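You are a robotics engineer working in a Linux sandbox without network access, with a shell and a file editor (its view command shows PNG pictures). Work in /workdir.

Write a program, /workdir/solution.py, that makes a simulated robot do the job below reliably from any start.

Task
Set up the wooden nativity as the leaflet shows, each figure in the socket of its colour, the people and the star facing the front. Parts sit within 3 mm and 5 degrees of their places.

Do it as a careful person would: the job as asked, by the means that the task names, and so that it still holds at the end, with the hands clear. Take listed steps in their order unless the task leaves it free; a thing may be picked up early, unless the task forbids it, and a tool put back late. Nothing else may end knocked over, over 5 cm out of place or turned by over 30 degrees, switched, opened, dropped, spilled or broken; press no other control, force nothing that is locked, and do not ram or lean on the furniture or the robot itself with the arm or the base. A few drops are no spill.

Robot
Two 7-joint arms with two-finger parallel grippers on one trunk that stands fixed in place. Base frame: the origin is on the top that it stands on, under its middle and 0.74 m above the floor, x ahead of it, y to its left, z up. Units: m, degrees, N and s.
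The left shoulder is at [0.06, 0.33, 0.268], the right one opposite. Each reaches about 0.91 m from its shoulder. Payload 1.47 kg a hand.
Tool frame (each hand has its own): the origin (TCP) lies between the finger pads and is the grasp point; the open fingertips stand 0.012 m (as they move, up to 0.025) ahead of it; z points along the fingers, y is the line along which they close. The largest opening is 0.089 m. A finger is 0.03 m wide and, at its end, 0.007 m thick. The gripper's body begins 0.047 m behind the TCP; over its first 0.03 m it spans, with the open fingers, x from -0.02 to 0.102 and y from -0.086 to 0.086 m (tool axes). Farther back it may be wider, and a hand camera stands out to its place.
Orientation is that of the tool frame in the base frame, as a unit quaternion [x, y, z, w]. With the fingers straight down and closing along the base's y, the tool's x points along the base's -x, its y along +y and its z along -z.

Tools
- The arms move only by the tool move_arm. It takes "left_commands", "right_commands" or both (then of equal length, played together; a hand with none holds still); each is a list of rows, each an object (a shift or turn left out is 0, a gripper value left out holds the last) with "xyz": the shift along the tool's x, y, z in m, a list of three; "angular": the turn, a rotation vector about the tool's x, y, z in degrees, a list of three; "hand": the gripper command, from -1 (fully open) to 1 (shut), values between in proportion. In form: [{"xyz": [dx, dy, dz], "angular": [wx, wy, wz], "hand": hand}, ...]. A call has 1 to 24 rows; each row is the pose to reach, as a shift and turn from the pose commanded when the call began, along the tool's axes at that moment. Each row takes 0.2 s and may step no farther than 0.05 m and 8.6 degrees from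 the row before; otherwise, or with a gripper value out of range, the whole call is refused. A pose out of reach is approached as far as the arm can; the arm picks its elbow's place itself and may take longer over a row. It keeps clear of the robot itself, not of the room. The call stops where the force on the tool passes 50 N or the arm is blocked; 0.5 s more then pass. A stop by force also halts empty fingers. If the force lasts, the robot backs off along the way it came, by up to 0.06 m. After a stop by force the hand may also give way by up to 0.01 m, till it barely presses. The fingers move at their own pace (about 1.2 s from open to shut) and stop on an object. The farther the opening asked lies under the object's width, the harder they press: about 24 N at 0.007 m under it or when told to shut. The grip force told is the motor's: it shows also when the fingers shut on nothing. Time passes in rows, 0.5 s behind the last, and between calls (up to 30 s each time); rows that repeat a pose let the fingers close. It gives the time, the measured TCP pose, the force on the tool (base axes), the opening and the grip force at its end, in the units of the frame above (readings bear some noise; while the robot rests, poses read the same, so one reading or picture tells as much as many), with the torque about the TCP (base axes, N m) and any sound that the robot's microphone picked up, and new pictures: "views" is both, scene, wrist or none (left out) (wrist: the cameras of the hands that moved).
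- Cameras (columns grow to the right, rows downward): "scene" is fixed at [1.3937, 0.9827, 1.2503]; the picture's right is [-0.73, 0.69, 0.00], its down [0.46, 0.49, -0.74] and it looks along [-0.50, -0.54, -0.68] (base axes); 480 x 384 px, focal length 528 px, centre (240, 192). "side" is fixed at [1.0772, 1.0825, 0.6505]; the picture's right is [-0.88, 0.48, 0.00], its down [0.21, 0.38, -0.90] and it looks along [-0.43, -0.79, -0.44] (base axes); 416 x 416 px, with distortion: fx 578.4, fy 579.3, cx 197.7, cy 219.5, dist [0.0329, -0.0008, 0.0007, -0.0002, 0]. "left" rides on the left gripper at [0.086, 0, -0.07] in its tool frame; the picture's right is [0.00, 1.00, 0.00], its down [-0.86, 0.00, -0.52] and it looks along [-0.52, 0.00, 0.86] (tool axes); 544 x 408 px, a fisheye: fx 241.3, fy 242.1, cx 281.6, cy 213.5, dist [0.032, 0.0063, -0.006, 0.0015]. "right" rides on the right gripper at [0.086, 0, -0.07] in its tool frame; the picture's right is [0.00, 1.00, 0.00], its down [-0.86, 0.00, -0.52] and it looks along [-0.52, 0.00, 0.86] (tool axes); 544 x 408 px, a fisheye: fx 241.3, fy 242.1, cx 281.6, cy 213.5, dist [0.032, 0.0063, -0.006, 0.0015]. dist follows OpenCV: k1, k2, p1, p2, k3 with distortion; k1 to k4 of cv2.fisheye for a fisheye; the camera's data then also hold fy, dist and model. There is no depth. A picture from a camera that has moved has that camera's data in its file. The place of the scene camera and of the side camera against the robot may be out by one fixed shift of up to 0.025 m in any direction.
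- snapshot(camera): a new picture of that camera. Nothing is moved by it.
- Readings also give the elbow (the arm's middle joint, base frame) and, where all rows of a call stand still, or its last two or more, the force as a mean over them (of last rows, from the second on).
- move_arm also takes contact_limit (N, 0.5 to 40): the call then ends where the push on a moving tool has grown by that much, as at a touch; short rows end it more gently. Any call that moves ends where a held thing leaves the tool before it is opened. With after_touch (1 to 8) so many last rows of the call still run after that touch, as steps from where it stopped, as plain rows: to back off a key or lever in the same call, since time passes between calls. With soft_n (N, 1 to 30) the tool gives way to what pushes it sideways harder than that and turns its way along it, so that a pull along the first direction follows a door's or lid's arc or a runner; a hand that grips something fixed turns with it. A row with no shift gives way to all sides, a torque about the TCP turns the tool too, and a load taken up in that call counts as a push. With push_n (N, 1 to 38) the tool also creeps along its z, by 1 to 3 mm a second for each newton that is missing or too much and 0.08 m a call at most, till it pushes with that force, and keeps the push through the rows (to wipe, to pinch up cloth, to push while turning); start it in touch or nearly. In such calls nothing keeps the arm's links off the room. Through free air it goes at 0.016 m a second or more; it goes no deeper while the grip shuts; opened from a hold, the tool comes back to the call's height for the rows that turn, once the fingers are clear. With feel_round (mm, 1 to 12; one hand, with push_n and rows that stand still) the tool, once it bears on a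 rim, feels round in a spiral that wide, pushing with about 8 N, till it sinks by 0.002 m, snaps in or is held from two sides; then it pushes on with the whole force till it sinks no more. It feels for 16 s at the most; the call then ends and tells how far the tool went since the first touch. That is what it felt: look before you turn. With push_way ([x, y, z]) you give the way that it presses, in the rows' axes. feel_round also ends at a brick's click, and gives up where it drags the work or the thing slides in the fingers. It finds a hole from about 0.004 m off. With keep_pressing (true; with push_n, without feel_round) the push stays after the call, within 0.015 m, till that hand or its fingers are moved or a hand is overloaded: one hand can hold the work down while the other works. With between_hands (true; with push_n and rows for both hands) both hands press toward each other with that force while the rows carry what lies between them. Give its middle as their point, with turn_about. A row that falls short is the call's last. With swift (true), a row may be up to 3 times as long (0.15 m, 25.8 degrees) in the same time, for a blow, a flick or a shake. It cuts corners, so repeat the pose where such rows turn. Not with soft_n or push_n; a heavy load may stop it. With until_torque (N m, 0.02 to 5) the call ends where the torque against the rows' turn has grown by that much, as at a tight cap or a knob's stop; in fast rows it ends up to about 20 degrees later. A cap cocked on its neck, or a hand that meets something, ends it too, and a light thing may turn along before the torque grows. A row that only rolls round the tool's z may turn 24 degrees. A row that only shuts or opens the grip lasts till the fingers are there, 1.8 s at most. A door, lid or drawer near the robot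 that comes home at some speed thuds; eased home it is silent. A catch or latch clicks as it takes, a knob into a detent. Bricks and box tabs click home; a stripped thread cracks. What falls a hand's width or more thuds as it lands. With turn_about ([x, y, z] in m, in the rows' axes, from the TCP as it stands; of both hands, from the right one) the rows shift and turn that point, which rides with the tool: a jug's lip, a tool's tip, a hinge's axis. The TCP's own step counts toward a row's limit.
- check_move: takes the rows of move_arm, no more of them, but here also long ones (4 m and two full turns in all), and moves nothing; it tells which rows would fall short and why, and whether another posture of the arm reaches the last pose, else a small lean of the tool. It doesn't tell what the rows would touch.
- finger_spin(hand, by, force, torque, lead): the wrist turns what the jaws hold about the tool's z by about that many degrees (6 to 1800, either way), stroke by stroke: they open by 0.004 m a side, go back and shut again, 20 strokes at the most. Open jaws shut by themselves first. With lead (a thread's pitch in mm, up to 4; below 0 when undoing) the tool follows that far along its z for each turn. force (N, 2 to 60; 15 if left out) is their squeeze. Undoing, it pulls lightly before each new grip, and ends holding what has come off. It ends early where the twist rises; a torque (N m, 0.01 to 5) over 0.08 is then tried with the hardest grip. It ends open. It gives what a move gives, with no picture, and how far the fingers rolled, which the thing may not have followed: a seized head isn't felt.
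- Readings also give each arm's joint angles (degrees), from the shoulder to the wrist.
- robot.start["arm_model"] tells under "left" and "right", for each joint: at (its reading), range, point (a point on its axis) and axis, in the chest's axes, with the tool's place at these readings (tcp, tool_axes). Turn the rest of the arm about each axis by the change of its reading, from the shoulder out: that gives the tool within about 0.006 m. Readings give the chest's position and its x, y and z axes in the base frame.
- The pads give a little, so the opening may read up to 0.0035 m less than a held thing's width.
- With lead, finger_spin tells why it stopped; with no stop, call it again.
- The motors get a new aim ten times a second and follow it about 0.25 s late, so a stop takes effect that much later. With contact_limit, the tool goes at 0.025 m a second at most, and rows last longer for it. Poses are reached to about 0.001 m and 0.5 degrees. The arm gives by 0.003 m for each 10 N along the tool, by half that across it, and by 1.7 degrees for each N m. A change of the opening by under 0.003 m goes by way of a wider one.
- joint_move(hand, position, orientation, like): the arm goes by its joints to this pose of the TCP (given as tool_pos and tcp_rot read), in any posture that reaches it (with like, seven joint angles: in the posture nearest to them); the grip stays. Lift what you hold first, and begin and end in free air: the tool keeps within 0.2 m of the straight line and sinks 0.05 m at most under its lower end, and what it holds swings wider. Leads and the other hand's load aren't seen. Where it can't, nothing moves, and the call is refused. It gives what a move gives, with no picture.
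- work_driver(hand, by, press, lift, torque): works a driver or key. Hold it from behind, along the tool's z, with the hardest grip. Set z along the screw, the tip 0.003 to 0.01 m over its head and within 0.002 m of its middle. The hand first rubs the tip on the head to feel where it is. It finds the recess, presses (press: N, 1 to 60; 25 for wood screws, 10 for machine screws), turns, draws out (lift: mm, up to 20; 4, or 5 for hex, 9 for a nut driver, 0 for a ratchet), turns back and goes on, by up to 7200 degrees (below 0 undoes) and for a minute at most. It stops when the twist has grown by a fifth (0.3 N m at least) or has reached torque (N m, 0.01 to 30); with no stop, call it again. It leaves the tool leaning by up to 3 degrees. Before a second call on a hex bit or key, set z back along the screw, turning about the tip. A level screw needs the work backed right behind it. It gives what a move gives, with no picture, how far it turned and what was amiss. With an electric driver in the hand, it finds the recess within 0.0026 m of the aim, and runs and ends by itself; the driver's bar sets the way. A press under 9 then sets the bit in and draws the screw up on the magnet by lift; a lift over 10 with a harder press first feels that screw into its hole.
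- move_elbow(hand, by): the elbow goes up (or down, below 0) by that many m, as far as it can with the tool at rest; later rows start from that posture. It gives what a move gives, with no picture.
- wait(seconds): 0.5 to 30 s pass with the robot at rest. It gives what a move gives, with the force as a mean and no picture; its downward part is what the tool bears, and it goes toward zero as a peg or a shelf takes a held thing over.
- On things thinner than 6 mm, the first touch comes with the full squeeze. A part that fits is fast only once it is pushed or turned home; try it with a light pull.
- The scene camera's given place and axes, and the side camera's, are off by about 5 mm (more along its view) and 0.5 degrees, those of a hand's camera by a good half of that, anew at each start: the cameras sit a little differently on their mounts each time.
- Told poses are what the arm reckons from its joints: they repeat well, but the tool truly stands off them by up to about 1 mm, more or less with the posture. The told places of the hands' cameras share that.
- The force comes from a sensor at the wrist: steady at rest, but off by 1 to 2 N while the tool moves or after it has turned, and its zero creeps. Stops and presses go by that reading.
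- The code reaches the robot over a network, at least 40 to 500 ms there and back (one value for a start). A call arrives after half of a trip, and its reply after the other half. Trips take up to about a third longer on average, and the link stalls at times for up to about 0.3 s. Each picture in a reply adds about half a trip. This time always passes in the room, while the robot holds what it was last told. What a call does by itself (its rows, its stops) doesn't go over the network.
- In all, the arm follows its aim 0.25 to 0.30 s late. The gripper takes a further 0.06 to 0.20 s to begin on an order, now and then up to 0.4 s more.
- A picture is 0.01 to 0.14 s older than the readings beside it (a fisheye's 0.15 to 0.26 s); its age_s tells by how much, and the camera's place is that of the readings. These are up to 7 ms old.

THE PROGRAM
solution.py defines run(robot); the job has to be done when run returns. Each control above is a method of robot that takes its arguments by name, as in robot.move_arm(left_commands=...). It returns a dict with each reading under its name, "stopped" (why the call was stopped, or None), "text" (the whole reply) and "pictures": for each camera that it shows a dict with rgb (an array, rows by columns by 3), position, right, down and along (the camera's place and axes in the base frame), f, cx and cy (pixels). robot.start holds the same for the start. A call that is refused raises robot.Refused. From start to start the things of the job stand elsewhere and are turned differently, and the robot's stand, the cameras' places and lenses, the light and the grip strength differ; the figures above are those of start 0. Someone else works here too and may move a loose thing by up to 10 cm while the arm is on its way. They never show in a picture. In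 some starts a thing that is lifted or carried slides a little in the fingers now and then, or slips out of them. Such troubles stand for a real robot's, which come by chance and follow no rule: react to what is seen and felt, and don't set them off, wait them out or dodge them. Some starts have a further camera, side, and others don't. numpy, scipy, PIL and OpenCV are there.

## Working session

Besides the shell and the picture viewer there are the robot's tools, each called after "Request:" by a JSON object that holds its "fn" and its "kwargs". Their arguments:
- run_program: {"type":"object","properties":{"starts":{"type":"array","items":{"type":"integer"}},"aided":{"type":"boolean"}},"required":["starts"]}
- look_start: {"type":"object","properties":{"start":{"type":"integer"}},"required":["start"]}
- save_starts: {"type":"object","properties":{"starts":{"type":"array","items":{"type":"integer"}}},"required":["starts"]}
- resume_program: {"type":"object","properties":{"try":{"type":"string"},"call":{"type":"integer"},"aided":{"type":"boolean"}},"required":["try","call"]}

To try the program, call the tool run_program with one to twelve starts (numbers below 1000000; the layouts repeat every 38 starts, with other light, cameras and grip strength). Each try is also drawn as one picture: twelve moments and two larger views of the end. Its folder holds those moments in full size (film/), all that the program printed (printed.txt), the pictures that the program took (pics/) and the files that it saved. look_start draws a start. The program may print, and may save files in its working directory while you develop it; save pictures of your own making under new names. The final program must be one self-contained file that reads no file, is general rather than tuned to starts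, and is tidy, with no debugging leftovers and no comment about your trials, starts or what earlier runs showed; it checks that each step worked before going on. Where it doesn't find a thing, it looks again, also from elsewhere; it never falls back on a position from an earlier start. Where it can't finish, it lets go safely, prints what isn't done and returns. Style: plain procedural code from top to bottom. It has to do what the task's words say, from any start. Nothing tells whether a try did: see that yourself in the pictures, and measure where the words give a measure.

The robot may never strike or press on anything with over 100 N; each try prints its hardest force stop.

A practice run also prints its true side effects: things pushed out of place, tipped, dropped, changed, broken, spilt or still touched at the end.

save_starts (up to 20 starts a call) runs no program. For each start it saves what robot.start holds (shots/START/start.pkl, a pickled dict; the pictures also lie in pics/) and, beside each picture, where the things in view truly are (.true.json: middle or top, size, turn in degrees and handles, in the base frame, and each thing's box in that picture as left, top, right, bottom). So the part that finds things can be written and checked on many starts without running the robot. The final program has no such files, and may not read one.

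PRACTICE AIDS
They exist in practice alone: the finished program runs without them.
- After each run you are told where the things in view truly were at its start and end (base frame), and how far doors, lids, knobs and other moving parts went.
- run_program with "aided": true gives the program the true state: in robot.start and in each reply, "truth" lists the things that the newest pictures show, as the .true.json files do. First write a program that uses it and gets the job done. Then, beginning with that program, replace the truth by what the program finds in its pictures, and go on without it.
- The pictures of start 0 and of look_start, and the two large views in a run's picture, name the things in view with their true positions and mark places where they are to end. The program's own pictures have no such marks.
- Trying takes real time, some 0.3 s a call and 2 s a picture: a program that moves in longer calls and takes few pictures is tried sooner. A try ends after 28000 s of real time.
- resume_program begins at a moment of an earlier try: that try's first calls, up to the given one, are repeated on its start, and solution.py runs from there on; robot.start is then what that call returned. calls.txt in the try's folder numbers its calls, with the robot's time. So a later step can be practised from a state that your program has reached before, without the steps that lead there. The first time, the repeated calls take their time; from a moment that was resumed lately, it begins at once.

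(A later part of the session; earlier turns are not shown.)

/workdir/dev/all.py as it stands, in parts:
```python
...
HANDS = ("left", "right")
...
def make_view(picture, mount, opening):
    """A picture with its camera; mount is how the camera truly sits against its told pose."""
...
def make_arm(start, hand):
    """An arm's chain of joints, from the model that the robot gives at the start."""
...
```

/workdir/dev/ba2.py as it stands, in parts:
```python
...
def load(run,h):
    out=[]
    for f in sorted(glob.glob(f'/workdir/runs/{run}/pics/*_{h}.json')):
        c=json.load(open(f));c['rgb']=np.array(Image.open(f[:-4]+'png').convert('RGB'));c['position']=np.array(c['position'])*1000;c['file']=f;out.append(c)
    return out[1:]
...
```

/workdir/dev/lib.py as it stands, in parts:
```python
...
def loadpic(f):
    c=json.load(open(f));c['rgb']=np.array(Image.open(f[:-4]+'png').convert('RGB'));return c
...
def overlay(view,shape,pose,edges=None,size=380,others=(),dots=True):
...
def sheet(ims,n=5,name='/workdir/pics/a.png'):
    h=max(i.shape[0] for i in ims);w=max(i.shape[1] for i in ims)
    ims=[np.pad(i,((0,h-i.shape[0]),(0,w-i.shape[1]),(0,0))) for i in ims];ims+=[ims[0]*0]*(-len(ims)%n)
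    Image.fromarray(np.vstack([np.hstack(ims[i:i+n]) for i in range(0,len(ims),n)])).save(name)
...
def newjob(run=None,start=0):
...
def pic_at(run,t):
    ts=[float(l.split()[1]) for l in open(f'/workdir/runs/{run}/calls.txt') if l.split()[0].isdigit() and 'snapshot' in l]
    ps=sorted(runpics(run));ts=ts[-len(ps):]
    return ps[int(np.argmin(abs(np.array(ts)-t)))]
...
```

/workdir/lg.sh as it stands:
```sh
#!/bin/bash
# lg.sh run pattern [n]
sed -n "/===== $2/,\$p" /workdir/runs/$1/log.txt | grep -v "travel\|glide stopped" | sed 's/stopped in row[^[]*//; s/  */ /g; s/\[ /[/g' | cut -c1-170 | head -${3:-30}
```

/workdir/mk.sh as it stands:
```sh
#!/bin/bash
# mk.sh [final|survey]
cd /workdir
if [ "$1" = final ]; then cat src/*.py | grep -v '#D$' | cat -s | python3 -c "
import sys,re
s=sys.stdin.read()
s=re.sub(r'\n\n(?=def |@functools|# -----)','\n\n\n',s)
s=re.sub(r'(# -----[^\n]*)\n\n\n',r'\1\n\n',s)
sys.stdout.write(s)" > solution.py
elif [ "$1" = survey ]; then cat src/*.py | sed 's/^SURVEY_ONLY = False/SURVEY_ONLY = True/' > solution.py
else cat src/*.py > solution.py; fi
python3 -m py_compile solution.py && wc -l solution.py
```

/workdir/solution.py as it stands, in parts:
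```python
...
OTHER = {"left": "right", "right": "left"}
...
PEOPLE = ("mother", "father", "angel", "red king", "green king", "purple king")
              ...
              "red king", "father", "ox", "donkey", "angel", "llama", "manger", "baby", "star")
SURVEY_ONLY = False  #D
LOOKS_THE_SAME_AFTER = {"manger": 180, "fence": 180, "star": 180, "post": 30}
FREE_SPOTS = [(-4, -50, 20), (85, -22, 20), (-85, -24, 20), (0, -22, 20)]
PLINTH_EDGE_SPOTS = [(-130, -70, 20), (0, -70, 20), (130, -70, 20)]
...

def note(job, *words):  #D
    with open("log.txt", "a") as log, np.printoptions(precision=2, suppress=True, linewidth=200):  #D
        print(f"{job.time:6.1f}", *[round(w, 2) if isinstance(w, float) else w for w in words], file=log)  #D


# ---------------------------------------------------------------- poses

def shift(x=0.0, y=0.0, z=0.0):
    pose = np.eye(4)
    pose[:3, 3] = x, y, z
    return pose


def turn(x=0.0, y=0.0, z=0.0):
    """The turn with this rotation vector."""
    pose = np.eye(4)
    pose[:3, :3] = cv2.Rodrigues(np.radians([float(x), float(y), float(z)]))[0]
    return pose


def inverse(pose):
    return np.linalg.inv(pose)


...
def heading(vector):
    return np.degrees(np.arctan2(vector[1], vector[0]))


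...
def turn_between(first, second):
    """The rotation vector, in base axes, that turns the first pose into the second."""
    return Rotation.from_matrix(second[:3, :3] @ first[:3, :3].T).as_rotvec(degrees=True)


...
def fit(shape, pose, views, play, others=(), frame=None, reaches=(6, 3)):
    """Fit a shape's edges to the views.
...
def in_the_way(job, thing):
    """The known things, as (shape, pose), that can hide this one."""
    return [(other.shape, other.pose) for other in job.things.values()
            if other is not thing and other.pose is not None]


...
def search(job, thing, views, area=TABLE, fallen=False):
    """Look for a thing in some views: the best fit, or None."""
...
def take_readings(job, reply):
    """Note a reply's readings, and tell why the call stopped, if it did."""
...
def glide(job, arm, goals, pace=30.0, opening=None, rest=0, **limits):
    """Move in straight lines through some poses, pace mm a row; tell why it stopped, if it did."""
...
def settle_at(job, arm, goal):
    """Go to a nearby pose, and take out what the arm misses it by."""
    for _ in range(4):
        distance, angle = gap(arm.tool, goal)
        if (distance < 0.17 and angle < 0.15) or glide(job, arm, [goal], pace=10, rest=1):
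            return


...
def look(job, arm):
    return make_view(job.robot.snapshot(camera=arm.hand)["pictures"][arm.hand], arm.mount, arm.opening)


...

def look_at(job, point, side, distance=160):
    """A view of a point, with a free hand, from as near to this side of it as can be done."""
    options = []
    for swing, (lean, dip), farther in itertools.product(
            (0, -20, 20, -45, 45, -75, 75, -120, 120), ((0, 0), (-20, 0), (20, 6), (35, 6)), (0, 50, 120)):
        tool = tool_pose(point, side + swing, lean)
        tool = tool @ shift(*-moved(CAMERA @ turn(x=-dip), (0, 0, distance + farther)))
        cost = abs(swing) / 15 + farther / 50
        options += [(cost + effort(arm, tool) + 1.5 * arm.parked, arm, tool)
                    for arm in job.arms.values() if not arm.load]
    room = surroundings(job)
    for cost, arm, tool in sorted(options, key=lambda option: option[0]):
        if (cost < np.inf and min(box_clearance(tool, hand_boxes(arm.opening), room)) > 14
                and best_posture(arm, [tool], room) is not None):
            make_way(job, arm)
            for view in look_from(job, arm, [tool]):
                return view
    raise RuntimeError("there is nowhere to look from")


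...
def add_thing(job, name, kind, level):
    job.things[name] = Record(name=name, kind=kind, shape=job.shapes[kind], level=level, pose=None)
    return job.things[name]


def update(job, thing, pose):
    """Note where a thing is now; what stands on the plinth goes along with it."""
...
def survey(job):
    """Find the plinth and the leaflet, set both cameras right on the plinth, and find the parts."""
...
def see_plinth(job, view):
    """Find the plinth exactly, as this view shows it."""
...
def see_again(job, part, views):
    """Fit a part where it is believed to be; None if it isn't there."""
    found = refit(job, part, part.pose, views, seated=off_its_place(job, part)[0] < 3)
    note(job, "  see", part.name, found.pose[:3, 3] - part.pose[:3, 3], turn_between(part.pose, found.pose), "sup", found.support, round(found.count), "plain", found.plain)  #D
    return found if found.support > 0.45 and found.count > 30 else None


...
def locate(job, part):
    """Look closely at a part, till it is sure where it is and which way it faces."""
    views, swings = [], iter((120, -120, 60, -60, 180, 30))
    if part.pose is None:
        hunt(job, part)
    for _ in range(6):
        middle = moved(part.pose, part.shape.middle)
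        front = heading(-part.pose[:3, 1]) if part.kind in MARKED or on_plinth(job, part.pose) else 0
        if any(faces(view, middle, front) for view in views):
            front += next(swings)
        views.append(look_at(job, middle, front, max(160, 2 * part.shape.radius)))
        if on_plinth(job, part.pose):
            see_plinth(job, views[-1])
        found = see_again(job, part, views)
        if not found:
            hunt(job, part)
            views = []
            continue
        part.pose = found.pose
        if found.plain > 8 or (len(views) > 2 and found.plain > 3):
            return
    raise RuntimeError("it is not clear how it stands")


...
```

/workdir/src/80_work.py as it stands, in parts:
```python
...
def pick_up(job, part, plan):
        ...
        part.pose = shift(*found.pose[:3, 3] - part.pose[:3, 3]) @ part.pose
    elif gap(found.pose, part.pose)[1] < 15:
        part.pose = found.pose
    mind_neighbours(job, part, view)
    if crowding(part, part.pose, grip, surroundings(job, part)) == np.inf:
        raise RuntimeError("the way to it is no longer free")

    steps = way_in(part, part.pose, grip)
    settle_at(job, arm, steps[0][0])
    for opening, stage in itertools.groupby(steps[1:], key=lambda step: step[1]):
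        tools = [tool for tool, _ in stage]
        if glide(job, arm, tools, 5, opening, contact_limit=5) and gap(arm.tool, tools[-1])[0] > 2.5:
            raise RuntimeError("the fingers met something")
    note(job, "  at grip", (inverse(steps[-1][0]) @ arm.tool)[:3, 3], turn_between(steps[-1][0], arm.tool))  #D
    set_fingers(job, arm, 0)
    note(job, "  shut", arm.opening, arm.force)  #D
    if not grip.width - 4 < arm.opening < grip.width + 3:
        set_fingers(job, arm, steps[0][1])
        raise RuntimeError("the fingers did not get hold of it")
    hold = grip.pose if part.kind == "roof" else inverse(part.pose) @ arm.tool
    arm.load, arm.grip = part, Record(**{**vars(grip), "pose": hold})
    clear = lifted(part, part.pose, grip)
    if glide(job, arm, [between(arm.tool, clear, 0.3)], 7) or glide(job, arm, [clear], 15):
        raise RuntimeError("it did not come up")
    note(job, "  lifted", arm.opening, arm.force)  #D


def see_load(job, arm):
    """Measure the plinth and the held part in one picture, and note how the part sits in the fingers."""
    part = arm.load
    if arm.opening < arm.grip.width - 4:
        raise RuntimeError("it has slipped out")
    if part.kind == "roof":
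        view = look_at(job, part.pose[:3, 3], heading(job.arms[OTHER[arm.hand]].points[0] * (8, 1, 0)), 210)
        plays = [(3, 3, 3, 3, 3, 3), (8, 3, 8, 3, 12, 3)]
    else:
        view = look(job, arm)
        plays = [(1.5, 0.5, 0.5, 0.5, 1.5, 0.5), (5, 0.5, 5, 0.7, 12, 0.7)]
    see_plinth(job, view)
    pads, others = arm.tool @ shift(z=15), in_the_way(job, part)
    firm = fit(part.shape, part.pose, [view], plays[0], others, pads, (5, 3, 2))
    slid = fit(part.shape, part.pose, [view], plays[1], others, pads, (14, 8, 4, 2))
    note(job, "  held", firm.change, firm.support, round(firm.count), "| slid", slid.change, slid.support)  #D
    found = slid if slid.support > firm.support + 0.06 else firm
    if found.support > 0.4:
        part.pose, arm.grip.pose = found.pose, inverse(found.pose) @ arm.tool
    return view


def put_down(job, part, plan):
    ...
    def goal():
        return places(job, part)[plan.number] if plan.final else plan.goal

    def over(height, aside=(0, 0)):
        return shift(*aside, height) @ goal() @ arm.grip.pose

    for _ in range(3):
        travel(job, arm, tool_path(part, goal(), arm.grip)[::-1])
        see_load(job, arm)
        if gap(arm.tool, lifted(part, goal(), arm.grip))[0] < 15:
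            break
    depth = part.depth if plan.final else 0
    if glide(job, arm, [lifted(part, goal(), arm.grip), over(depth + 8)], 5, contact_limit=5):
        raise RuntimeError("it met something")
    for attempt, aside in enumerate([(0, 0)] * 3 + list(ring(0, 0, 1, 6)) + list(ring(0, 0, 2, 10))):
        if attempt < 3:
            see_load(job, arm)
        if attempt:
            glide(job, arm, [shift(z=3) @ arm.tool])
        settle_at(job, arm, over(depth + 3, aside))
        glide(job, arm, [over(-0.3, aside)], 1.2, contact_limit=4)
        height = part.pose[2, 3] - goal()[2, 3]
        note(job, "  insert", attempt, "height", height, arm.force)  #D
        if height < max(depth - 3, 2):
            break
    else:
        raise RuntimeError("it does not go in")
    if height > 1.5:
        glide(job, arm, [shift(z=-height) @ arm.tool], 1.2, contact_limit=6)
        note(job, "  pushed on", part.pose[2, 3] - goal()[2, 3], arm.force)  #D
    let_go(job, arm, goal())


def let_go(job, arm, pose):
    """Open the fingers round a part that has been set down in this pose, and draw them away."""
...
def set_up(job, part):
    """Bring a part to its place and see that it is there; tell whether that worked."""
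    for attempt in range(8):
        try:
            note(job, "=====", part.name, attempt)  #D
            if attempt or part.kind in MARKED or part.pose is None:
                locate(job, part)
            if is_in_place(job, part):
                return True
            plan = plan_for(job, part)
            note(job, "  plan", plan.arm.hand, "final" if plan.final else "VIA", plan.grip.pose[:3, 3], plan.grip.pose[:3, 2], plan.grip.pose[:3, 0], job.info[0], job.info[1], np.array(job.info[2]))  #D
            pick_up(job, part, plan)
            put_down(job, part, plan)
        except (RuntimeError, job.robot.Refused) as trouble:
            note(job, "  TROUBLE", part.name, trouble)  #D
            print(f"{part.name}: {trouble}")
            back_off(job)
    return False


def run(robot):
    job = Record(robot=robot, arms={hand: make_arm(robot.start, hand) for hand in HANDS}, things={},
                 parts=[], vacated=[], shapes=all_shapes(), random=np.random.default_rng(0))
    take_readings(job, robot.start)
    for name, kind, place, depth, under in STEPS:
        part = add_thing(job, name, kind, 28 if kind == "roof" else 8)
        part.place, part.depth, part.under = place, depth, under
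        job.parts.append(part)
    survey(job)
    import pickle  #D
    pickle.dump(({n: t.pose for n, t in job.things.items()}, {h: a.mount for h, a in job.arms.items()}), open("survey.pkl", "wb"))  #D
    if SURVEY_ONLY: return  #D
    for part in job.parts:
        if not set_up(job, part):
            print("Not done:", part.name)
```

View /workdir/pics/a.png

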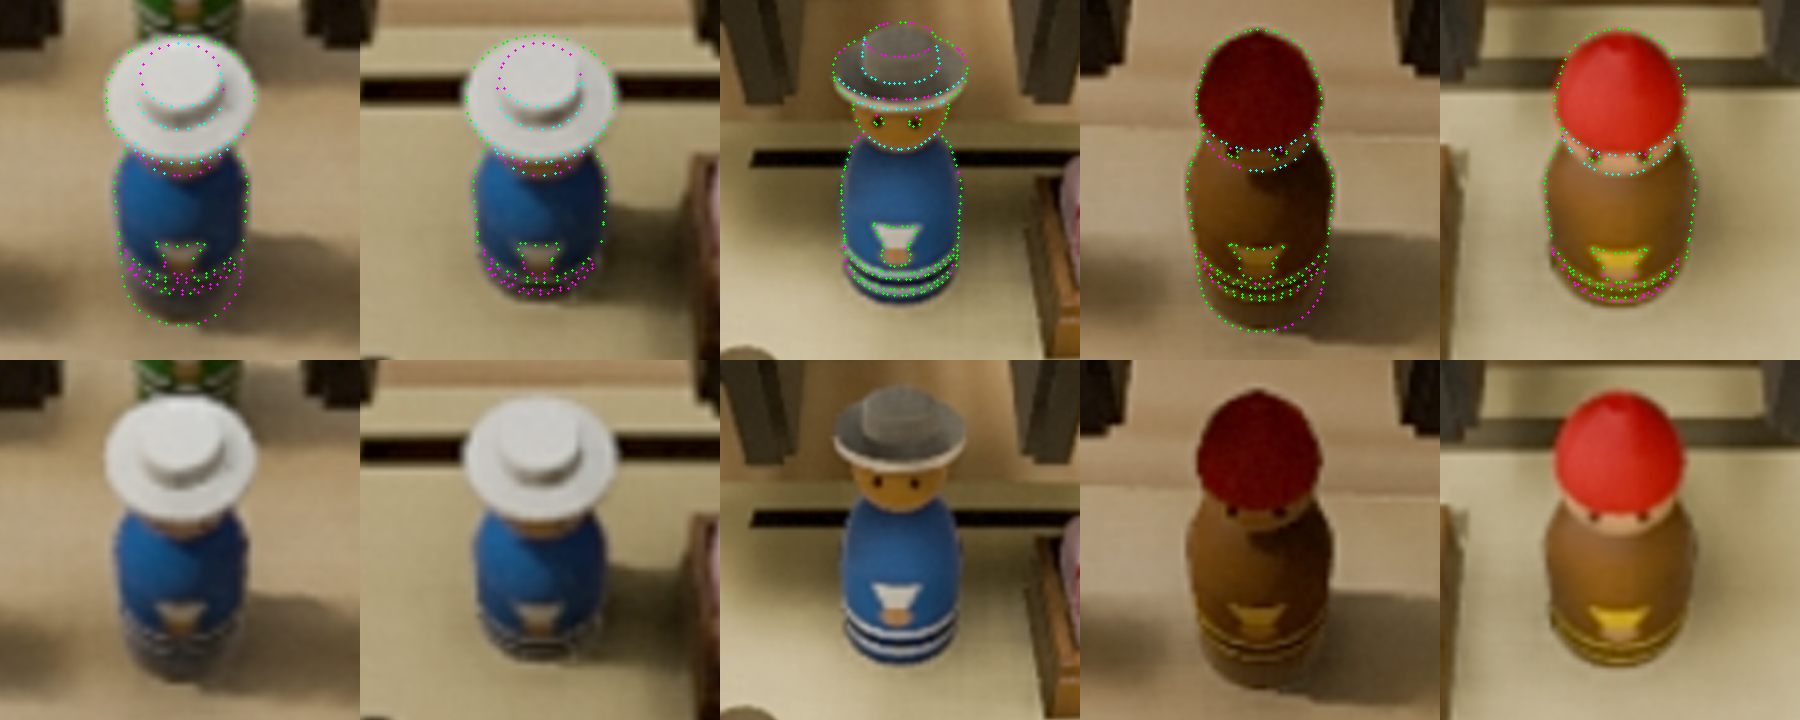

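```bash
cd /workdir && python3 - <<'E'
import re
def sub(f,a,b):
    s=open(f).read(); assert s.count(a)==1,(f,a,s.count(a)); open(f,'w').write(s.replace(a,b))
def subdef(f,name,new):
    s=open(f).read(); m=re.search(r'^def '+name+r'\(.*?(?=^def |^@|^# ---|\Z)',s,re.S|re.M); assert m,name
    open(f,'w').write(s[:m.start()]+(new.strip('\n')+'\n\n\n' if new else '')+s[m.end():])
open('dev/ed.py','w').write('''import re,glob
def _f(pat):
    fs=[f for f in glob.glob('/workdir/src/*.py') if pat in open(f).read()]; assert len(fs)==1,(pat,fs); return fs[0]
def sub(a,b):
    f=_f(a);s=open(f).read(); assert s.count(a)==1,(f,a,s.count(a)); open(f,'w').write(s.replace(a,b))
def subdef(name,new):
    f=_f('\\ndef '+name+'(');s=open(f).read(); m=re.search(r'^def '+name+r'\\(.*?(?=^def |^@|^# ---|^[A-Z_]+ = |\\Z)',s,re.S|re.M); assert m,name
    open(f,'w').write(s[:m.start()]+(new.strip('\\n')+'\\n\\n\\n' if new else '')+s[m.end():])
''')
E
cat > dev/e1.py <<'E'
exec(open('/workdir/dev/ed.py').read())
subdef('note','''
def note(job, *words):  #D
    import pickle  #D
    with open("log.txt", "a") as log, np.printoptions(precision=2, suppress=True, linewidth=200):  #D
        print(f"{job.time:6.1f}", *[round(w, 2) if isinstance(w, float) else w for w in words], file=log)  #D
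    with open("states.pkl", "ab") as f:  #D
        pickle.dump(dict(time=job.time, tag=" ".join(map(str, words[:3])).strip(), poses={n: t.pose for n, t in job.things.items()}, vacated=job.vacated,  #D
                         arms={h: dict(tool=a.tool, joints=a.joints, mount=a.mount, opening=a.opening, parked=a.parked, grip=a.grip and vars(a.grip), load=a.load and a.load.name) for h, a in job.arms.items()}), f)  #D


def states_of(run):  #D
    import pickle  #D
    f, out = open(f"/workdir/runs/{run}/states.pkl", "rb"), []  #D
    while f.peek(1): out.append(pickle.load(f))  #D
    return out  #D


def restore(job, state):  #D
    for n, pose in state["poses"].items(): (job.things.get(n) or add_thing(job, n, n, 0)).pose = pose  #D
    job.vacated, job.time = state["vacated"], state["time"]  #D
    for h, a in state["arms"].items():  #D
        vars(job.arms[h]).update({**a, "grip": a["grip"] and Record(**a["grip"]), "load": a["load"] and job.things[a["load"]]})  #D
''')
sub('SURVEY_ONLY = False  #D','SURVEY_ONLY = False  #D\nRESUME = None  #D\nONLY = None  #D')
subdef('settle_at','''
def press_down(job, arm, force, **how):
    """Push what the hand holds straight down with this force, in N."""
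    take_readings(job, reply := job.robot.move_arm(
        **{arm.hand + "_commands": [{"xyz": [0, 0, 0]}] * 5}, push_n=force,
        push_way=(-arm.tool[2, :3]).tolist(), **how))
    note(job, "  pressed", how, arm.force, reply["stopped"], reply["text"].split("time:")[0][:400])  #D
''')
sub('''    settle_at(job, arm, steps[0][0])
''','''    glide(job, arm, [steps[0][0]])
''')
sub('''    hold = grip.pose if part.kind == "roof" else inverse(part.pose) @ arm.tool
    arm.load, arm.grip = part, Record(**{**vars(grip), "pose": hold})
''','''    arm.load, arm.grip = part, Record(**vars(grip), taken=grip.pose)
''')
subdef('see_load','''
def see_load(job, arm):
    """Measure the plinth and the held part in one picture, and note how the part sits in the fingers."""
    part = arm.load
    if arm.opening < arm.grip.width - 4:
        raise RuntimeError("it has slipped out")
    if part.kind == "roof":
        view = look_at(job, part.pose[:3, 3], heading(job.arms[OTHER[arm.hand]].points[0] * (8, 1, 0)), 210)
        plays = [(3, 3, 3, 3, 3, 3), (8, 3, 8, 3, 12, 3)]
    else:
        view = look(job, arm)
        plays = [(0.3, 0.03, 0.1, 0.03, 0.2, 0.03), (0.5, 0.03, 5, 0.03, 12, 0.03)]
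    see_plinth(job, view)
    pads, others, taken = arm.tool @ shift(z=15), in_the_way(job, part), arm.tool @ inverse(arm.grip.taken)
    firm = fit(part.shape, taken, [view], plays[0], others, pads, (5, 3, 2))
    slid = fit(part.shape, taken, [view], plays[1], others, pads, (14, 8, 4, 2))
    note(job, "  held", firm.change, firm.support, round(firm.count), "| slid", slid.change, slid.support)  #D
    found = slid if slid.support > firm.support + 0.1 else firm
    if found.support > 0.4:
        part.pose, arm.grip.pose = found.pose, inverse(found.pose) @ arm.tool
    return view
''')
s=open('/workdir/src/80_work.py').read()
i,j=s.index('    for attempt, aside in enumerate'),s.index('    let_go(job, arm, goal())')
sub(s[i:j],'''    for attempt in range(4):
        see_load(job, arm)
        glide(job, arm, [over(depth + 3), over(-0.3)], 1.5, contact_limit=4)
        note(job, "  insert", attempt, (inverse(goal()) @ part.pose)[:3, 3], turn_between(goal(), part.pose), arm.force)  #D
        if height() > max(depth - 2, 1.5):
            press_down(job, arm, 9, feel_round=3 + attempt)
            note(job, "  felt", (inverse(goal()) @ part.pose)[:3, 3], turn_between(goal(), part.pose))  #D
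        if 1 < height() < depth - 2:
            press_down(job, arm, 12, soft_n=2)
            note(job, "  pushed", (inverse(goal()) @ part.pose)[:3, 3], turn_between(goal(), part.pose))  #D
        if height() < 1.5:
            break
        glide(job, arm, [shift(z=depth + 8 - height()) @ arm.tool], 5)
    else:
        raise RuntimeError("it does not go in")
''')
sub('''    def over(height, aside=(0, 0)):
        return shift(*aside, height) @ goal() @ arm.grip.pose
''','''    def over(above):
        return shift(z=above) @ goal() @ arm.grip.pose

    def height():
        return part.pose[2, 3] - goal()[2, 3]
''')
sub('''def look_at(job, point, side, distance=160):''','''def look_at(job, point, side, distance=160, best_lean=0):''')
sub('((0, 0), (-20, 0), (20, 6), (35, 6)), (0, 50, 120)):','((0, 0), (-30, 0), (-20, 0), (-10, -4), (20, 6), (35, 6)), (0, 25, 60, 130)):')
sub('cost = abs(swing) / 15 + farther / 50','cost = abs(swing) / 15 + farther / 50 + abs(lean - best_lean) / 5')
sub('''        views.append(look_at(job, middle, front, max(160, 2 * part.shape.radius)))''',
'''        views.append(look_at(job, middle, front, max(140, 2 * part.shape.radius), -30 * (part.kind in PEOPLE)))''')
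sub('''        found = see_again(job, part, views)
        if not found:
            hunt''','''        found = see_again(job, part, views[-1:])
        if not found:
            hunt''')
sub('''        if found.plain > 8 or (len(views) > 2 and found.plain > 3):''','''        if found.plain > 3:''')
sub('''    survey(job)
    import pickle  #D
''','''    if RESUME: restore(job, states_of(RESUME[0])[RESUME[1]]); take_readings(job, robot.start)  #D
    if RESUME: globals()["survey"] = lambda job: None  #D
    survey(job)
    import pickle  #D
''')
sub('''def run(robot):
''','''def run(robot):
    if RESUME: import pickle; first = pickle.load(open(f"/workdir/shots/{int(RESUME[0].split('start')[1]) % 38}/start.pkl", "rb")); globals()["make_arm"] = functools.partial(lambda f, start, hand: f(start if "arm_model" in start and 0 else first, hand), make_arm)  #D
''')
sub('''    for part in job.parts:
        if not set_up''','''    for part in job.parts:
        if ONLY and part.name not in ONLY: continue  #D
        if not set_up''')
sub('''            print(f"{part.name}: {trouble}")
''','''            print(f"{part.name}: {trouble}")
            job.troubles = getattr(job, "troubles", 0) + 1  #D
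            if job.troubles > MAX_TROUBLES: raise SystemError("too many")  #D
''')
sub('ONLY = None  #D','ONLY = None  #D\nMAX_TROUBLES = 3  #D')
E
python3 dev/e1.py
cat > rs.py <<'E'
#!/usr/bin/env python3
# rs.py RUN "===== part 0" [only,names]: builds solution.py to resume there, prints the call number
import sys,pickle,subprocess,re
run,tag=sys.argv[1:3]
f=open(f'/workdir/runs/{run}/states.pkl','rb');S=[]
while f.peek(1):S.append(pickle.load(f))
i=next(i for i,s in enumerate(S) if s['tag']=='===== '+tag)
calls=[(int(l.split()[0]),float(l.split()[1])) for l in open(f'/workdir/runs/{run}/calls.txt') if l.split()[0].isdigit() and 'snapshot' not in l]
n=[c for c,t in calls if t<=S[i]['time']+.06][-1]
subprocess.run('/workdir/mk.sh');s=open('/workdir/solution.py').read()
names=re.findall(r'^    \("([a-z ]+)", "',s,re.M);name=tag.rsplit(' ',1)[0]
only=sys.argv[3].split(',') if len(sys.argv)>3 else names[names.index(name):]
s=s.replace('\nRESUME = None',f'\nRESUME = {(run,i)}').replace('\nONLY = None',f'\nONLY = {only}')
open('/workdir/solution.py','w').write(s);print('call',n)
E
chmod +x rs.py; ./mk.sh; ls shots | wc -l
```

```text
1769 solution.py
38
```

```bash
cd /workdir && python3 - <<'E'
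exec(open('/workdir/dev/ed.py').read())
s=open('/workdir/src/80_work.py').read()
l=[x for x in s.split('\n') if 'globals()["make_arm"]' in x][0]
sub(l,'''    import pickle; first = pickle.load(open(f"/workdir/runs/{RESUME[0]}/first.pkl", "rb")) if RESUME else {k: v for k, v in robot.start.items() if k != "pictures"}  #D
    pickle.dump(first, open("first.pkl", "wb")); globals()["make_arm"] = functools.partial(lambda f, start, hand: f(first, hand), make_arm)  #D''')
E
cat >> dev/lib.py <<'E'
def job_at(run,tag,k=0,t=None,back=0):
    S=states_of(run);i=[i for i,s in enumerate(S) if s['tag'].startswith(tag) and (t is None or abs(s['time']-t)<.06)][k]
    st=pickle.load(open(f'/workdir/runs/{run}/first.pkl','rb'));job=newjob(None,0);job.arms={h:make_arm(st,h) for h in HANDS};take_readings(job,st)
    restore(job,S[i-back]);return job
def views_at(run,job,t=None):
    t=job.time if t is None else t
    c,h,f=pic_at(run,t+.2);return make_view(loadpic(f),job.arms[h].mount,job.arms[h].opening)
def note(job,*w):
    if VERB: print(*[round(x,2) if isinstance(x,float) else x for x in w])
VERB=0
E
./mk.sh
```

```text
1770 solution.py
```

Request:
{"fn": "run_program", "kwargs": {"starts": [7,0]}}

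```text
start 7: the program crashed; ended at 781 s after 416 calls; force stops 0; side effects: wj angel is still touched; picture: runs/012_start7/film.png
truly, at the start (base frame, m): nativity plinth middle [0.513, -0.035, 0.01], turned 90.0 degrees; painted back wall middle [0.441, -0.36, 0.057], turned 93.0 degrees; little fence middle [0.494, -0.407, 0.036], turned 93.0 degrees; stable post middle [0.471, -0.468, 0.066], turned 93.0 degrees; little fence middle [0.488, -0.307, 0.036], turned 93.0 degrees; stable post middle [0.459, -0.249, 0.066], turned 93.0 degrees; straw roof middle [0.628, -0.35, 0.031], turned 93.0 degrees; flowered gable middle [0.536, -0.427, 0.035], turned -85.0 degrees; gilt star middle [0.519, -0.262, 0.03], turned 177.0 degrees; mother figure middle [0.513, 0.27, 0.042], turned 90.0 degrees; father figure middle [0.453, 0.345, 0.042], turned 90.0 degrees; angel figure middle [0.452, 0.195, 0.042], turned 90.0 degrees; red king figure middle [0.513, 0.345, 0.042], turned 90.0 degrees; green king figure middle [0.453, 0.27, 0.042], turned 90.0 degrees; purple king figure middle [0.513, 0.195, 0.042], turned 90.0 degrees; llama figure middle [0.573, 0.347, 0.044], turned 90.0 degrees
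truly, at the end (base frame, m): nativity plinth middle [0.525, -0.036, 0.01], turned 91.0 degrees; painted back wall middle [0.447, -0.037, 0.057], turned 91.0 degrees; little fence middle [0.446, 0.084, 0.036], turned 91.0 degrees; stable post middle [0.519, -0.107, 0.066], turned 79.0 degrees; little fence middle [0.449, -0.157, 0.036], turned 91.0 degrees; stable post middle [0.517, 0.036, 0.066], turned 104.0 degrees; straw roof middle [0.486, -0.035, 0.109], turned 91.0 degrees; flowered gable middle [0.518, -0.034, 0.139], turned 90.0 degrees; gilt star middle [0.519, -0.034, 0.176], turned -90.0 degrees; mother figure middle [0.486, -0.077, 0.042], turned 92.0 degrees; father figure middle [0.485, 0.005, 0.042], turned 88.0 degrees; angel figure middle [0.576, -0.083, 0.117], turned 101.0 degrees; red king figure middle [0.513, 0.345, 0.042], turned 90.0 degrees; green king figure middle [0.453, 0.27, 0.042], turned 90.0 degrees; purple king figure middle [0.513, 0.195, 0.042], turned 90.0 degrees; llama figure middle [0.583, -0.152, 0.044], turned 91.0 degrees
angel: it does not go in
Traceback (most recent call last):
  File "solution.py", line 1741, in set_up
    put_down(job, part, plan)
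    ~~~~~~~~^^^^^^^^^^^^^^^^^
  File "solution.py", line 1698, in put_down
    raise RuntimeError("it does not go in")
RuntimeError: it does not go in

During handling of the above exception, another exception occurred:

Traceback (most recent call last):
  File "solution.py", line 1769, in run
    if not set_up(job, part):
           ~~~~~~^^^^^^^^^^^
  File "solution.py", line 1747, in set_up
    back_off(job)
    ~~~~~~~~^^^^^
  File "solution.py", line 1720, in back_off
    raise SystemError("still holding")
SystemError: still holding

start 0: the program crashed; ended at 448 s after 224 calls; force stops 0; side effects: wj fence0 is still touched; picture: runs/012_start0/film.png
truly, at the start (base frame, m): nativity plinth middle [0.513, 0.065, 0.01], turned 90.0 degrees; painted back wall middle [0.428, -0.267, 0.057], turned 90.0 degrees; little fence middle [0.478, -0.317, 0.036], turned 90.0 degrees; stable post middle [0.453, -0.377, 0.066], turned 90.0 degrees; little fence middle [0.478, -0.217, 0.036], turned 90.0 degrees; stable post middle [0.452, -0.157, 0.066], turned 90.0 degrees; straw roof middle [0.615, -0.266, 0.031], turned 90.0 degrees; flowered gable middle [0.351, -0.26, 0.027], turned -81.0 degrees; gilt star middle [0.509, -0.151, 0.03], turned -59.0 degrees; mother figure middle [0.513, 0.37, 0.042], turned 90.0 degrees; father figure middle [0.462, 0.459, 0.042], turned 113.0 degrees; angel figure middle [0.452, 0.295, 0.042], turned 90.0 degrees; red king figure middle [0.529, 0.444, 0.042], turned 87.0 degrees; green king figure middle [0.453, 0.37, 0.042], turned 90.0 degrees; purple king figure middle [0.513, 0.295, 0.042], turned 90.0 degrees; llama figure middle [0.573, 0.447, 0.044], turned 90.0 degrees
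truly, at the end (base frame, m): nativity plinth middle [0.508, 0.064, 0.01], turned 89.0 degrees; painted back wall middle [0.43, 0.066, 0.057], turned 89.0 degrees; little fence middle [0.427, -0.053, 0.099], turned 89.0 degrees; stable post middle [0.453, -0.377, 0.066], turned 90.0 degrees; little fence middle [0.478, -0.217, 0.036], turned 90.0 degrees; stable post middle [0.452, -0.157, 0.066], turned 90.0 degrees; straw roof middle [0.615, -0.266, 0.031], turned 90.0 degrees; flowered gable middle [0.351, -0.26, 0.027], turned -81.0 degrees; gilt star middle [0.509, -0.151, 0.03], turned -59.0 degrees; mother figure middle [0.467, 0.024, 0.042], turned 89.0 degrees; father figure middle [0.469, 0.106, 0.042], turned 89.0 degrees; angel figure middle [0.452, 0.295, 0.042], turned 90.0 degrees; red king figure middle [0.529, 0.444, 0.042], turned 87.0 degrees; green king figure middle [0.453, 0.37, 0.042], turned 90.0 degrees; purple king figure middle [0.513, 0.295, 0.042], turned 90.0 degrees; llama figure middle [0.573, 0.447, 0.044], turned 90.0 degrees
left fence: it does not go in
Traceback (most recent call last):
  File "solution.py", line 1741, in set_up
    put_down(job, part, plan)
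    ~~~~~~~~^^^^^^^^^^^^^^^^^
  File "solution.py", line 1698, in put_down
    raise RuntimeError("it does not go in")
RuntimeError: it does not go in

During handling of the above exception, another exception occurred:

Traceback (most recent call last):
  File "solution.py", line 1769, in run
    if not set_up(job, part):
           ~~~~~~^^^^^^^^^^^
  File "solution.py", line 1747, in set_up
    back_off(job)
    ~~~~~~~~^^^^^
  File "solution.py", line 1720, in back_off
    raise SystemError("still holding")
SystemError: still holding
```

```bash
cd /workdir; grep -a "===== .* 0\|insert\|pressed\|felt\|pushed\|held\|TROU" runs/012_start7/log.txt | sed 's/  */ /g; s/\[ /[/g' | cut -c1-330 | head -150
```

```text
 62.9 ===== manger 0
 109.5 held [0.62 0.03 0.06 -0.01 0.06 0. ] 0.52 170 | slid [0.47 0.03 0.28 -0.01 0.04 0. ] 0.52
 113.5 held [0.64 0.02 0.14 -0. 0.05 0. ] 0.4 168 | slid [-0.32 0.01 1.42 -0. -0.44 0. ] 0.43
 116.1 insert 0 [-0.1 0.6 11.24] [-0.13 0.36 0.22] [-0.1 0.4 0.5]
 134.2 pressed {'feel_round': 3} [-6. 3.3 10.5] None 
 134.2 felt [2.61 -4.39 -0.26] [-0.14 0.25 -0.81]
 138.8 ===== baby 0
 155.2 held [-0.04 0. -0.02 -0. 0.01 -0. ] 0.56 86 | slid [0.41 0. -0.55 -0. -0.23 0. ] 0.55
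 159.4 held [-0.09 0. -0.03 -0. 0.01 0. ] 0.41 89 | slid [0.61 0. -0.87 -0. -0.41 0. ] 0.43
 163.2 insert 0 [0.13 0.52 0.23] [-0.24 -0.12 -0.37] [0.2 0.2 2.4]
 168.5 ===== mother 0
 191.0 held [0.36 0.04 0.07 0. -0.11 0. ] 0.67 184 | slid [-0.01 0.04 0.53 0. 0.1 0. ] 0.67
 195.0 held [0.38 0.04 0.06 0. -0.13 0. ] 0.63 187 | slid [0.09 0.04 0.43 0. 0.01 0. ] 0.63
 199.0 insert 0 [0.02 -0.46 -0.04] [0.11 -0.33 0.18] [0.1 0.6 2. ]
 206.9 ===== father 0
 231.6 held [-0.29 0.05 -0.02 0.01 -0. -0. ] 0.62 195 | slid [-0.33 0.04 0.03 0.01 -0.1 -0. ] 0.62
 234.8 held [-0.19 0.05 -0. 0.01 -0.1 -0. ] 0.63 197 | slid [0.01 0.04 -0.26 0.01 -0.57 0. ] 0.63
 238.1 insert 0 [0.25 -0.14 10.04] [0.02 -0.14 0.1 ] [0.4 0.1 -0.1]
 255.9 pressed {'feel_round': 3} [-6.6 -1.6 9.3] None 
 255.9 felt [0.14 -0.81 -0.66] [-0.51 0.3 -1.4 ]
 264.9 ===== ox 0
 282.2 held [-0.83 0.02 -0.07 -0.01 -0.1 0.01] 0.48 72 | slid [-0.4 0.02 -1.83 -0.01 0.95 0.01] 0.61
 285.4 held [-0.26 -0.01 -0.03 0. -0.05 -0. ] 0.53 76 | slid [-0.14 -0. -1.74 0. 2.06 -0. ] 0.6
 289.0 insert 0 [0.06 -0.22 0.39] [-0.2 -0.18 0.14] [-0.1 -0.2 -0.2]
 295.1 ===== donkey 0
 313.9 held [0.06 0. -0.02 -0. -0.03 0. ] 0.74 76 | slid [0.36 0. -0.4 -0. -0.26 0. ] 0.74
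 317.0 held [-0.04 -0. -0.02 0. -0.04 -0. ] 0.64 73 | slid [0.16 -0.01 3.65 0. 6.59 -0. ] 0.6
 319.7 insert 0 [0.01 -0.55 11.27] [-0.23 0.33 -0.01] [0.2 -0.1 -0.2]
 337.6 pressed {'feel_round': 3} [-5.2 -0.6 8.4] None 
 337.6 felt [0.75 -3.06 0.47] [-0.15 0.08 0.72]
 345.2 ===== wall 0
 366.9 held [-0.51 0.07 0.01 0.02 -0.13 0.04] 0.42 155 | slid [-0.65 0.1 1.6 0.03 -0.11 0.08] 0.48
 370.0 held [-0.16 0.03 -0.03 0.01 0.21 0.02] 0.2 154 | slid [-0.23 -0. -8.57 -0. -0.34 -0. ] 0.39
 372.8 insert 0 [0.84 -0.6 12.03] [0.29 -0.16 -0.17] [0.2 0.2 0.6]
 375.5 pressed {'feel_round': 3} [-0.5 -0.2 0.8] stopped in row 5 (right hand): it sank and bears again, or is held from two sides; the commanded pose is now the measured one 
 375.5 felt [-0.18 0.78 0.64] [-0.04 0.82 0.23]
 381.6 ===== left fence 0
 399.9 held [0.41 0.07 0.02 -0.01 0.03 0.03] 0.31 110 | slid [0.8 0.07 -0.21 -0.01 0.51 0.03] 0.32
 403.1 held [0.05 0. 0.01 0. 0.01 0. ] 0.12 46 | slid [0.01 0. 0.68 0. -1.5 0. ] 0.14
 407.1 insert 0 [0.75 -0.14 -0.13] [-0.35 0.12 0.29] [0. 0.2 -0.1]
 414.9 ===== right fence 0
 434.7 held [-0.13 0.05 -0. -0.01 -0.08 0.02] 0.39 118 | slid [0.12 0.05 0.13 -0.01 -0.91 0.02] 0.4
 437.9 held [-0.24 0.04 -0.05 -0. -0.05 0.02] 0.43 118 | slid [0.19 0.03 -3.34 0. 6.93 0.02] 0.47
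 441.6 insert 0 [-0.15 -0.03 0.11] [-0.08 0. 0.03] [-0.1 -0.1 0.3]
 448.7 ===== left post 0
 469.5 held [-0.82 -0.03 -0.08 0.02 -0.17 0. ] 0.43 116 | slid [-0.2 -0.03 -0.88 0.02 -0.66 0. ] 0.43
 472.6 held [-0.75 -0.01 -0.07 0.01 -0.16 0. ] 0.44 116 | slid [-0.06 -0.02 0.06 0.02 3.29 -0. ] 0.43
 475.6 insert 0 [0.54 0.21 10.51] [0.21 -0.09 -0.22] [-0.1 -0.6 -0.1]
 493.4 pressed {'feel_round': 3} [1. 2.9 6.3] None 
 493.4 felt [2.99 0.21 -0.18] [1.12 -0.66 -0.79]
 500.9 ===== right post 0
 520.4 held [-0.39 0. -0. -0.01 -0.35 -0. ] 0.48 118 | slid [-0.01 0. -0.17 -0.01 -1.06 -0. ] 0.49
 523.6 held [-0.41 -0.01 -0.02 0. -0.22 0. ] 0.43 119 | slid [-0.07 -0.01 0.65 0.01 3.49 -0. ] 0.42
 527.4 insert 0 [-0.3 -0.37 0.71] [-0.24 -0.19 0.31] [0.2 0.1 1.1]
 534.4 ===== roof 0
 560.7 held [1.37 -1.75 -0.45 4.29 1.79 5.17] 0.51 284 | slid [-1.44 2.48 6.18 7.82 2.53 6.16] 0.6
 564.4 held [-1.28 4.35 0.83 1.4 -0.26 0.23] 0.59 302 | slid [-1.88 2.56 8.87 2.63 0.14 -1.77] 0.69
 568.3 insert 0 [0.77 -1.18 12.43] [-0.11 -0.7 -0.16] [-0.2 -0.1 1.2]
 570.0 pressed {'soft_n': 2} [0. 0. 5.6] None 
 570.0 pushed [0.5 -1.61 7.75] [0.42 -1.67 -0.22]
 572.4 held [0.25 2.77 0.26 -0.75 -0.38 0.51] 0.56 313 | slid [-1.21 1.45 9.19 -0.35 -0.42 -1.16] 0.69
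 577.8 insert 1 [-0.37 -0.06 1.47] [0.25 -0.49 -0.12] [0. 0.1 -0.4]
 579.5 pressed {'soft_n': 2} [-0.2 -2.4 10. ] None 
 579.5 pushed [-0.14 -1.31 0.43] [1.76 -0.86 -0.15]
 590.2 ===== gable 0
 610.9 held [0.94 0.14 -0.02 -0.05 0.31 0.14] 0.52 287 | slid [-0.18 0.13 4.34 -0.04 3.82 0.13] 0.48
 614.1 held [0.84 0.01 0.04 0. 0.28 0. ] 0.39 278 | slid [-0.3 0.04 5.24 -0.01 3.44 0.03] 0.39
 618.1 insert 0 [0.7 -0.44 0.8 ] [0.33 -0.04 -0.23] [-0.2 0.1 1.9]
 624.1 ===== star 0
 641.1 held [0.44 0.01 0.03 -0. 0.07 0. ] 0.25 52 | slid [0.05 0.01 0.75 -0.01 1.13 0. ] 0.31
 644.2 held [0.94 0.01 0.07 -0. 0.18 -0. ] 0.32 55 | slid [0.07 0.01 1.54 -0. 1.2 -0. ] 0.36
 648.0 insert 0 [-0.03 0.41 0.44] [-0.03 -0.17 -0.37] [0. -0.2 1.6]
 654.0 ===== llama 0
 675.0 held [-0.67 0. -0.06 -0. -0.05 0. ] 0.42 72 | slid [-0.05 0. -1.18 -0. -1.1 0. ] 0.47
 678.6 held [-0.65 0.02 -0.07 -0.01 -0.07 0.01] 0.4 71 | slid [-0.15 0.02 -1.24 -0.01 -0.13 0.01] 0.46
 680.9 insert 0 [-0.07 0.32 0.2 ] [-0.26 0.13 -0.2 ] [0.1 0. -0.3]
 706.4 held [-1.11 0.03 -0.05 -0. -0.09 0.01] 0.51 144 | slid [-0.85 0.03 -0.57 -0. -1.15 0.01] 0.51
 709.5 held [-1.21 0.01 -0.07 -0. -0.11 0.01] 0.51 145 | slid [-0.55 0.02 1.12 -0. -6.69 0.01] 0.47
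 713.3 insert 0 [0.36 -0.3 0.44] [-0.04 -0.27 0.2 ] [-0.2 2.3 2.5]
 720.0 ===== angel 0
 741.3 held [-0.74 -0. -0.07 0.01 -0.12 -0. ] 0.62 208 | slid [-0.14 -0.01 -0.68 0. -0.79 -0. ] 0.62
 744.5 held [-0.93 0.02 -0.11 0. -0.08 -0. ] 0.62 207 | slid [0.11 0.02 -1.16 0.01 -1.02 -0. ] 0.62
 747.2 insert 0 [-0.01 -0.53 10.86] [-0.33 -0.25 0.31] [0.2 0. 0. ]
 757.0 pressed {'feel_round': 3} [0.1 0.5 -0.1] stopped in row 5 (left hand): it sank and bears again, or is held from two sides; the commanded pose is now the measured one 
 757.0 felt [-1.99 -0.03 4.84] [0.47 -0.36 -0.72]
 758.7 pressed {'soft_n': 2} [-2.7 0.6 8.1] None 
 758.7 pushed [-2.08 1.09 3.19] [0.24 -0.7 -0.72]
 760.2 held [-0.48 0. -0.05 -0. -0.04 0. ] 0.15 201 | slid [-0.38 -0. -3.82 -0. 0.75 0. ] 0.25
 763.9 insert 1 [0.41 0.23 6.84] [0.16 0.06 0.14] [-0.3 1.1 0.6]
 765.6 pressed {'soft_n': 2} [-2.1 1.2 10.9] None 
 765.6 pushed [0.01 0.44 6.29] [0.16 -0.28 0.14]
 766.9 held [-0.76 0. -0.08 -0. -0.06 0. ] 0.17 203 | slid [-0.03 -0. -5.16 -0. 0.41 0. ] 0.28
 770.3 insert 2 [-0.52 0.42 7.31] [0.42 0.14 -0.2 ] [-0.3 -0.3 0.6]
 772.0 pressed {'soft_n': 2} [-1.4 0. 9.5] None 
 772.0 pushed [-0.51 0.43 7.04] [0.08 -0.32 -0.2 ]
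 773.3 held [-0.58 -0. -0.06 -0. -0.04 0. ] 0.15 202 | slid [-0.16 0. -4.43 0. -0.85 -0. ] 0.23
 776.5 insert 3 [-0.55 -0.24 7.83] [0.06 0.48 0.45] [-0.4 0.3 0.8]
 778.1 pressed {'soft_n': 2} [-2.3 1.5 10.6] None 
 778.1 pushed [-0.95 -0.13 7.59] [-0.28 0.25 0.56]
 779.4 TROUBLE angel it does not go in
```

```bash
cd /workdir && ./lg.sh 012_start7 "angel 0" 9; grep -a "===== .* 0\|insert\|pressed\|felt\|pushed\|TROU" runs/012_start0/log.txt | sed 's/  */ /g; s/\[ /[/g' | cut -c1-130; ./lg.sh 012_start0 "left fence 0" 12; cat > dev/a.py <<'E'
exec(open('/workdir/dev/lib.py').read())
ims=[]
L=eval(sys.argv[1])
for r,t in L:
    job=job_at(r,'held',t=t);v=views_at(r,job);arm=[a for a in job.arms.values() if a.load][0];p=arm.load
    T=arm.tool@inverse(arm.grip.taken)
    f=fit(p.shape,T,[v],(0,)*6,in_the_way(job,p))
    ims+=[overlay(v,p.shape,T,f.sights[0][1],size=400),overlay(v,p.shape,T,f.sights[0][1],dots=False,size=400)]
sheet(ims[0::2]+ims[1::2],len(L))
E
timeout 100 python3 dev/a.py "[('012_start7',t) for t in (744.5,760.2,773.3,370.0,403.1)]"
```

```text
 720.0 ===== angel 0
 720.0 off angel 301.72 0.83
 720.0 plan left final [0. -8. 47.91] [-0. 0. -1.] [-0. -1. 0.] 384 6.94 [0. 2.84]
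 727.1 see angel [-0.01 -0.49 0. ] [0. -0. 0.86] sup 0.73 223 plain inf
 732.0 at grip [0.27 0.01 1.11] [0. -0. -0.12]
 733.5 shut 23.2 [-0.3 -0.2 0.6]
 736.2 lifted 23.2 [-0.2 0.1 -0.5]
 741.3 plinth [-1.35 -0.63 -1.18 0.07 0.01 0.01] 0.84 194
 741.3 held [-0.74 -0. -0.07 0.01 -0.12 -0. ] 0.62 208 | slid [-0.14 -0.01 -0.68 0. -0.79 -0. ] 0.62
 68.7 ===== manger 0
 122.3 insert 0 [0.59 0.38 10.46] [0.24 0.12 0.26] [-0.2 1. 0.1]
 140.4 pressed {'feel_round': 3} [-5.1 1.1 10.5] None 
 140.4 felt [0.38 -0.5 -1.05] [-0.21 -0.11 -0.32]
 145.5 ===== baby 0
 171.3 insert 0 [-0.11 -0.97 4.76] [-0.24 -0.16 -0.1 ] [-0.3 -0.2 0.7]
 188.7 pressed {'feel_round': 3} [-3.5 0.4 9.8] None 
 188.7 felt [2.11 1.29 -0.73] [-0.35 0.3 0.48]
 194.1 ===== mother 0
 226.6 insert 0 [0.1 0.39 -0.25] [-0.03 0.03 -0.29] [0. -0.5 -0.2]
 234.5 ===== father 0
 268.4 insert 0 [0.59 0.41 -0.1 ] [0.02 -0.15 -0.29] [-0.4 -0.2 -0.4]
 275.4 ===== ox 0
 299.5 insert 0 [-0.22 0.14 11.03] [0.07 0.11 -0.34] [-0.3 0.2 0.6]
 303.4 pressed {'feel_round': 3} [-0.4 1. 0.9] stopped in row 5 (left hand): it sank and bears again, or is held from two sides; t
 303.4 felt [0.7 1.1 -0.77] [-0.02 0.19 -0.51]
 309.6 ===== donkey 0
 337.1 insert 0 [0.35 0.01 1.33] [0.13 0.08 0.01] [-0.1 -0.6 0.9]
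 338.9 pressed {'soft_n': 2} [-0.9 -0.3 9. ] None 
 338.9 pushed [-0.46 -0.87 0.43] [0.21 -0. -0.07]
 345.8 ===== wall 0
 375.9 insert 0 [-0.77 0.34 9.89] [-0.2 0.29 0.29] [0. -0.5 -0.9]
 377.7 pressed {'soft_n': 2} [-2.7 -5. 11.7] None 
 377.7 pushed [-0.2 -0.59 -0.62] [-0.04 0.13 0.13]
 385.7 ===== left fence 0
 415.0 insert 0 [-0.72 0.36 11.53] [0.05 -0.07 0.09] [0. -0.1 0.4]
 420.4 pressed {'feel_round': 3} [-0.2 0.1 0.5] stopped in row 5 (right hand): it sank and bears again, or is held from two sides;
 420.4 felt [4.57 0.04 4.96] [1.68 0.09 -0.39]
 422.2 pressed {'soft_n': 2} [0. -0.4 9.7] None 
 422.2 pushed [4.84 0.43 4.27] [2.08 0.01 -0.39]
 428.1 insert 1 [-0.13 -0.52 6.19] [0.25 0.38 -0.08] [-0.1 -0.5 0.8]
 429.9 pressed {'soft_n': 2} [-0.8 -1.9 9.2] None 
 429.9 pushed [1. 0.15 4.29] [0.49 0.14 -0.17]
 435.6 insert 2 [0.05 -0.49 6.12] [-0.15 0.2 -0. ] [0. -0.3 0.6]
 437.4 pressed {'soft_n': 2} [-1. -1.9 10.5] None 
 437.4 pushed [0.28 0.17 5.22] [0.09 -0.05 0.08]
 442.4 insert 3 [-0.58 -0.73 6.09] [0.11 0.18 0.2 ] [-1.1 -0.3 0.3]
 444.2 pressed {'soft_n': 2} [-1.1 -1.1 10. ] None 
 444.2 pushed [-0.54 -0.79 5.69] [0.36 0.42 0.12]
 445.6 TROUBLE left fence it does not go in
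 385.7 ===== left fence 0
 385.7 off left fence 264.91 0.82
 385.7 plan right final [-0. -0. 60.78] [0. 0. -1.] [-1. 0. 0.] 2 1.0 [0. 0.]
 393.7 see left fence [0.21 -0.04 0. ] [0. -0. -0.26] sup 0.76 167 plain inf
 399.2 at grip [-0.9 0.08 -0.02] [-0.49 -0. 0.14]
 400.6 shut 8.0 [-0.2 0.1 0.4]
 403.4 lifted 8.0 [0.1 0.1 -0.1]
 408.0 plinth [-0.92 -0.06 1.16 0.13 -0.11 0.23] 0.72 255
 408.0 held [-0.44 0.09 0.01 -0.04 -0.03 0.03] 0.31 235 | slid [-0.92 0.08 6.72 -0.04 -3.65 0.02] 0.37
 411.7 plinth [0.7 0.08 0.49 0.03 -0.18 -0.28] 0.77 232
 411.7 held [-0.09 0.01 -0.01 -0.01 -0.03 0.01] 0.35 206 | slid [-0.04 0.02 0.47 -0.01 2.16 0.01] 0.36
 415.0 insert 0 [-0.72 0.36 11.53] [0.05 -0.07 0.09] [0. -0.1 0.4]
```

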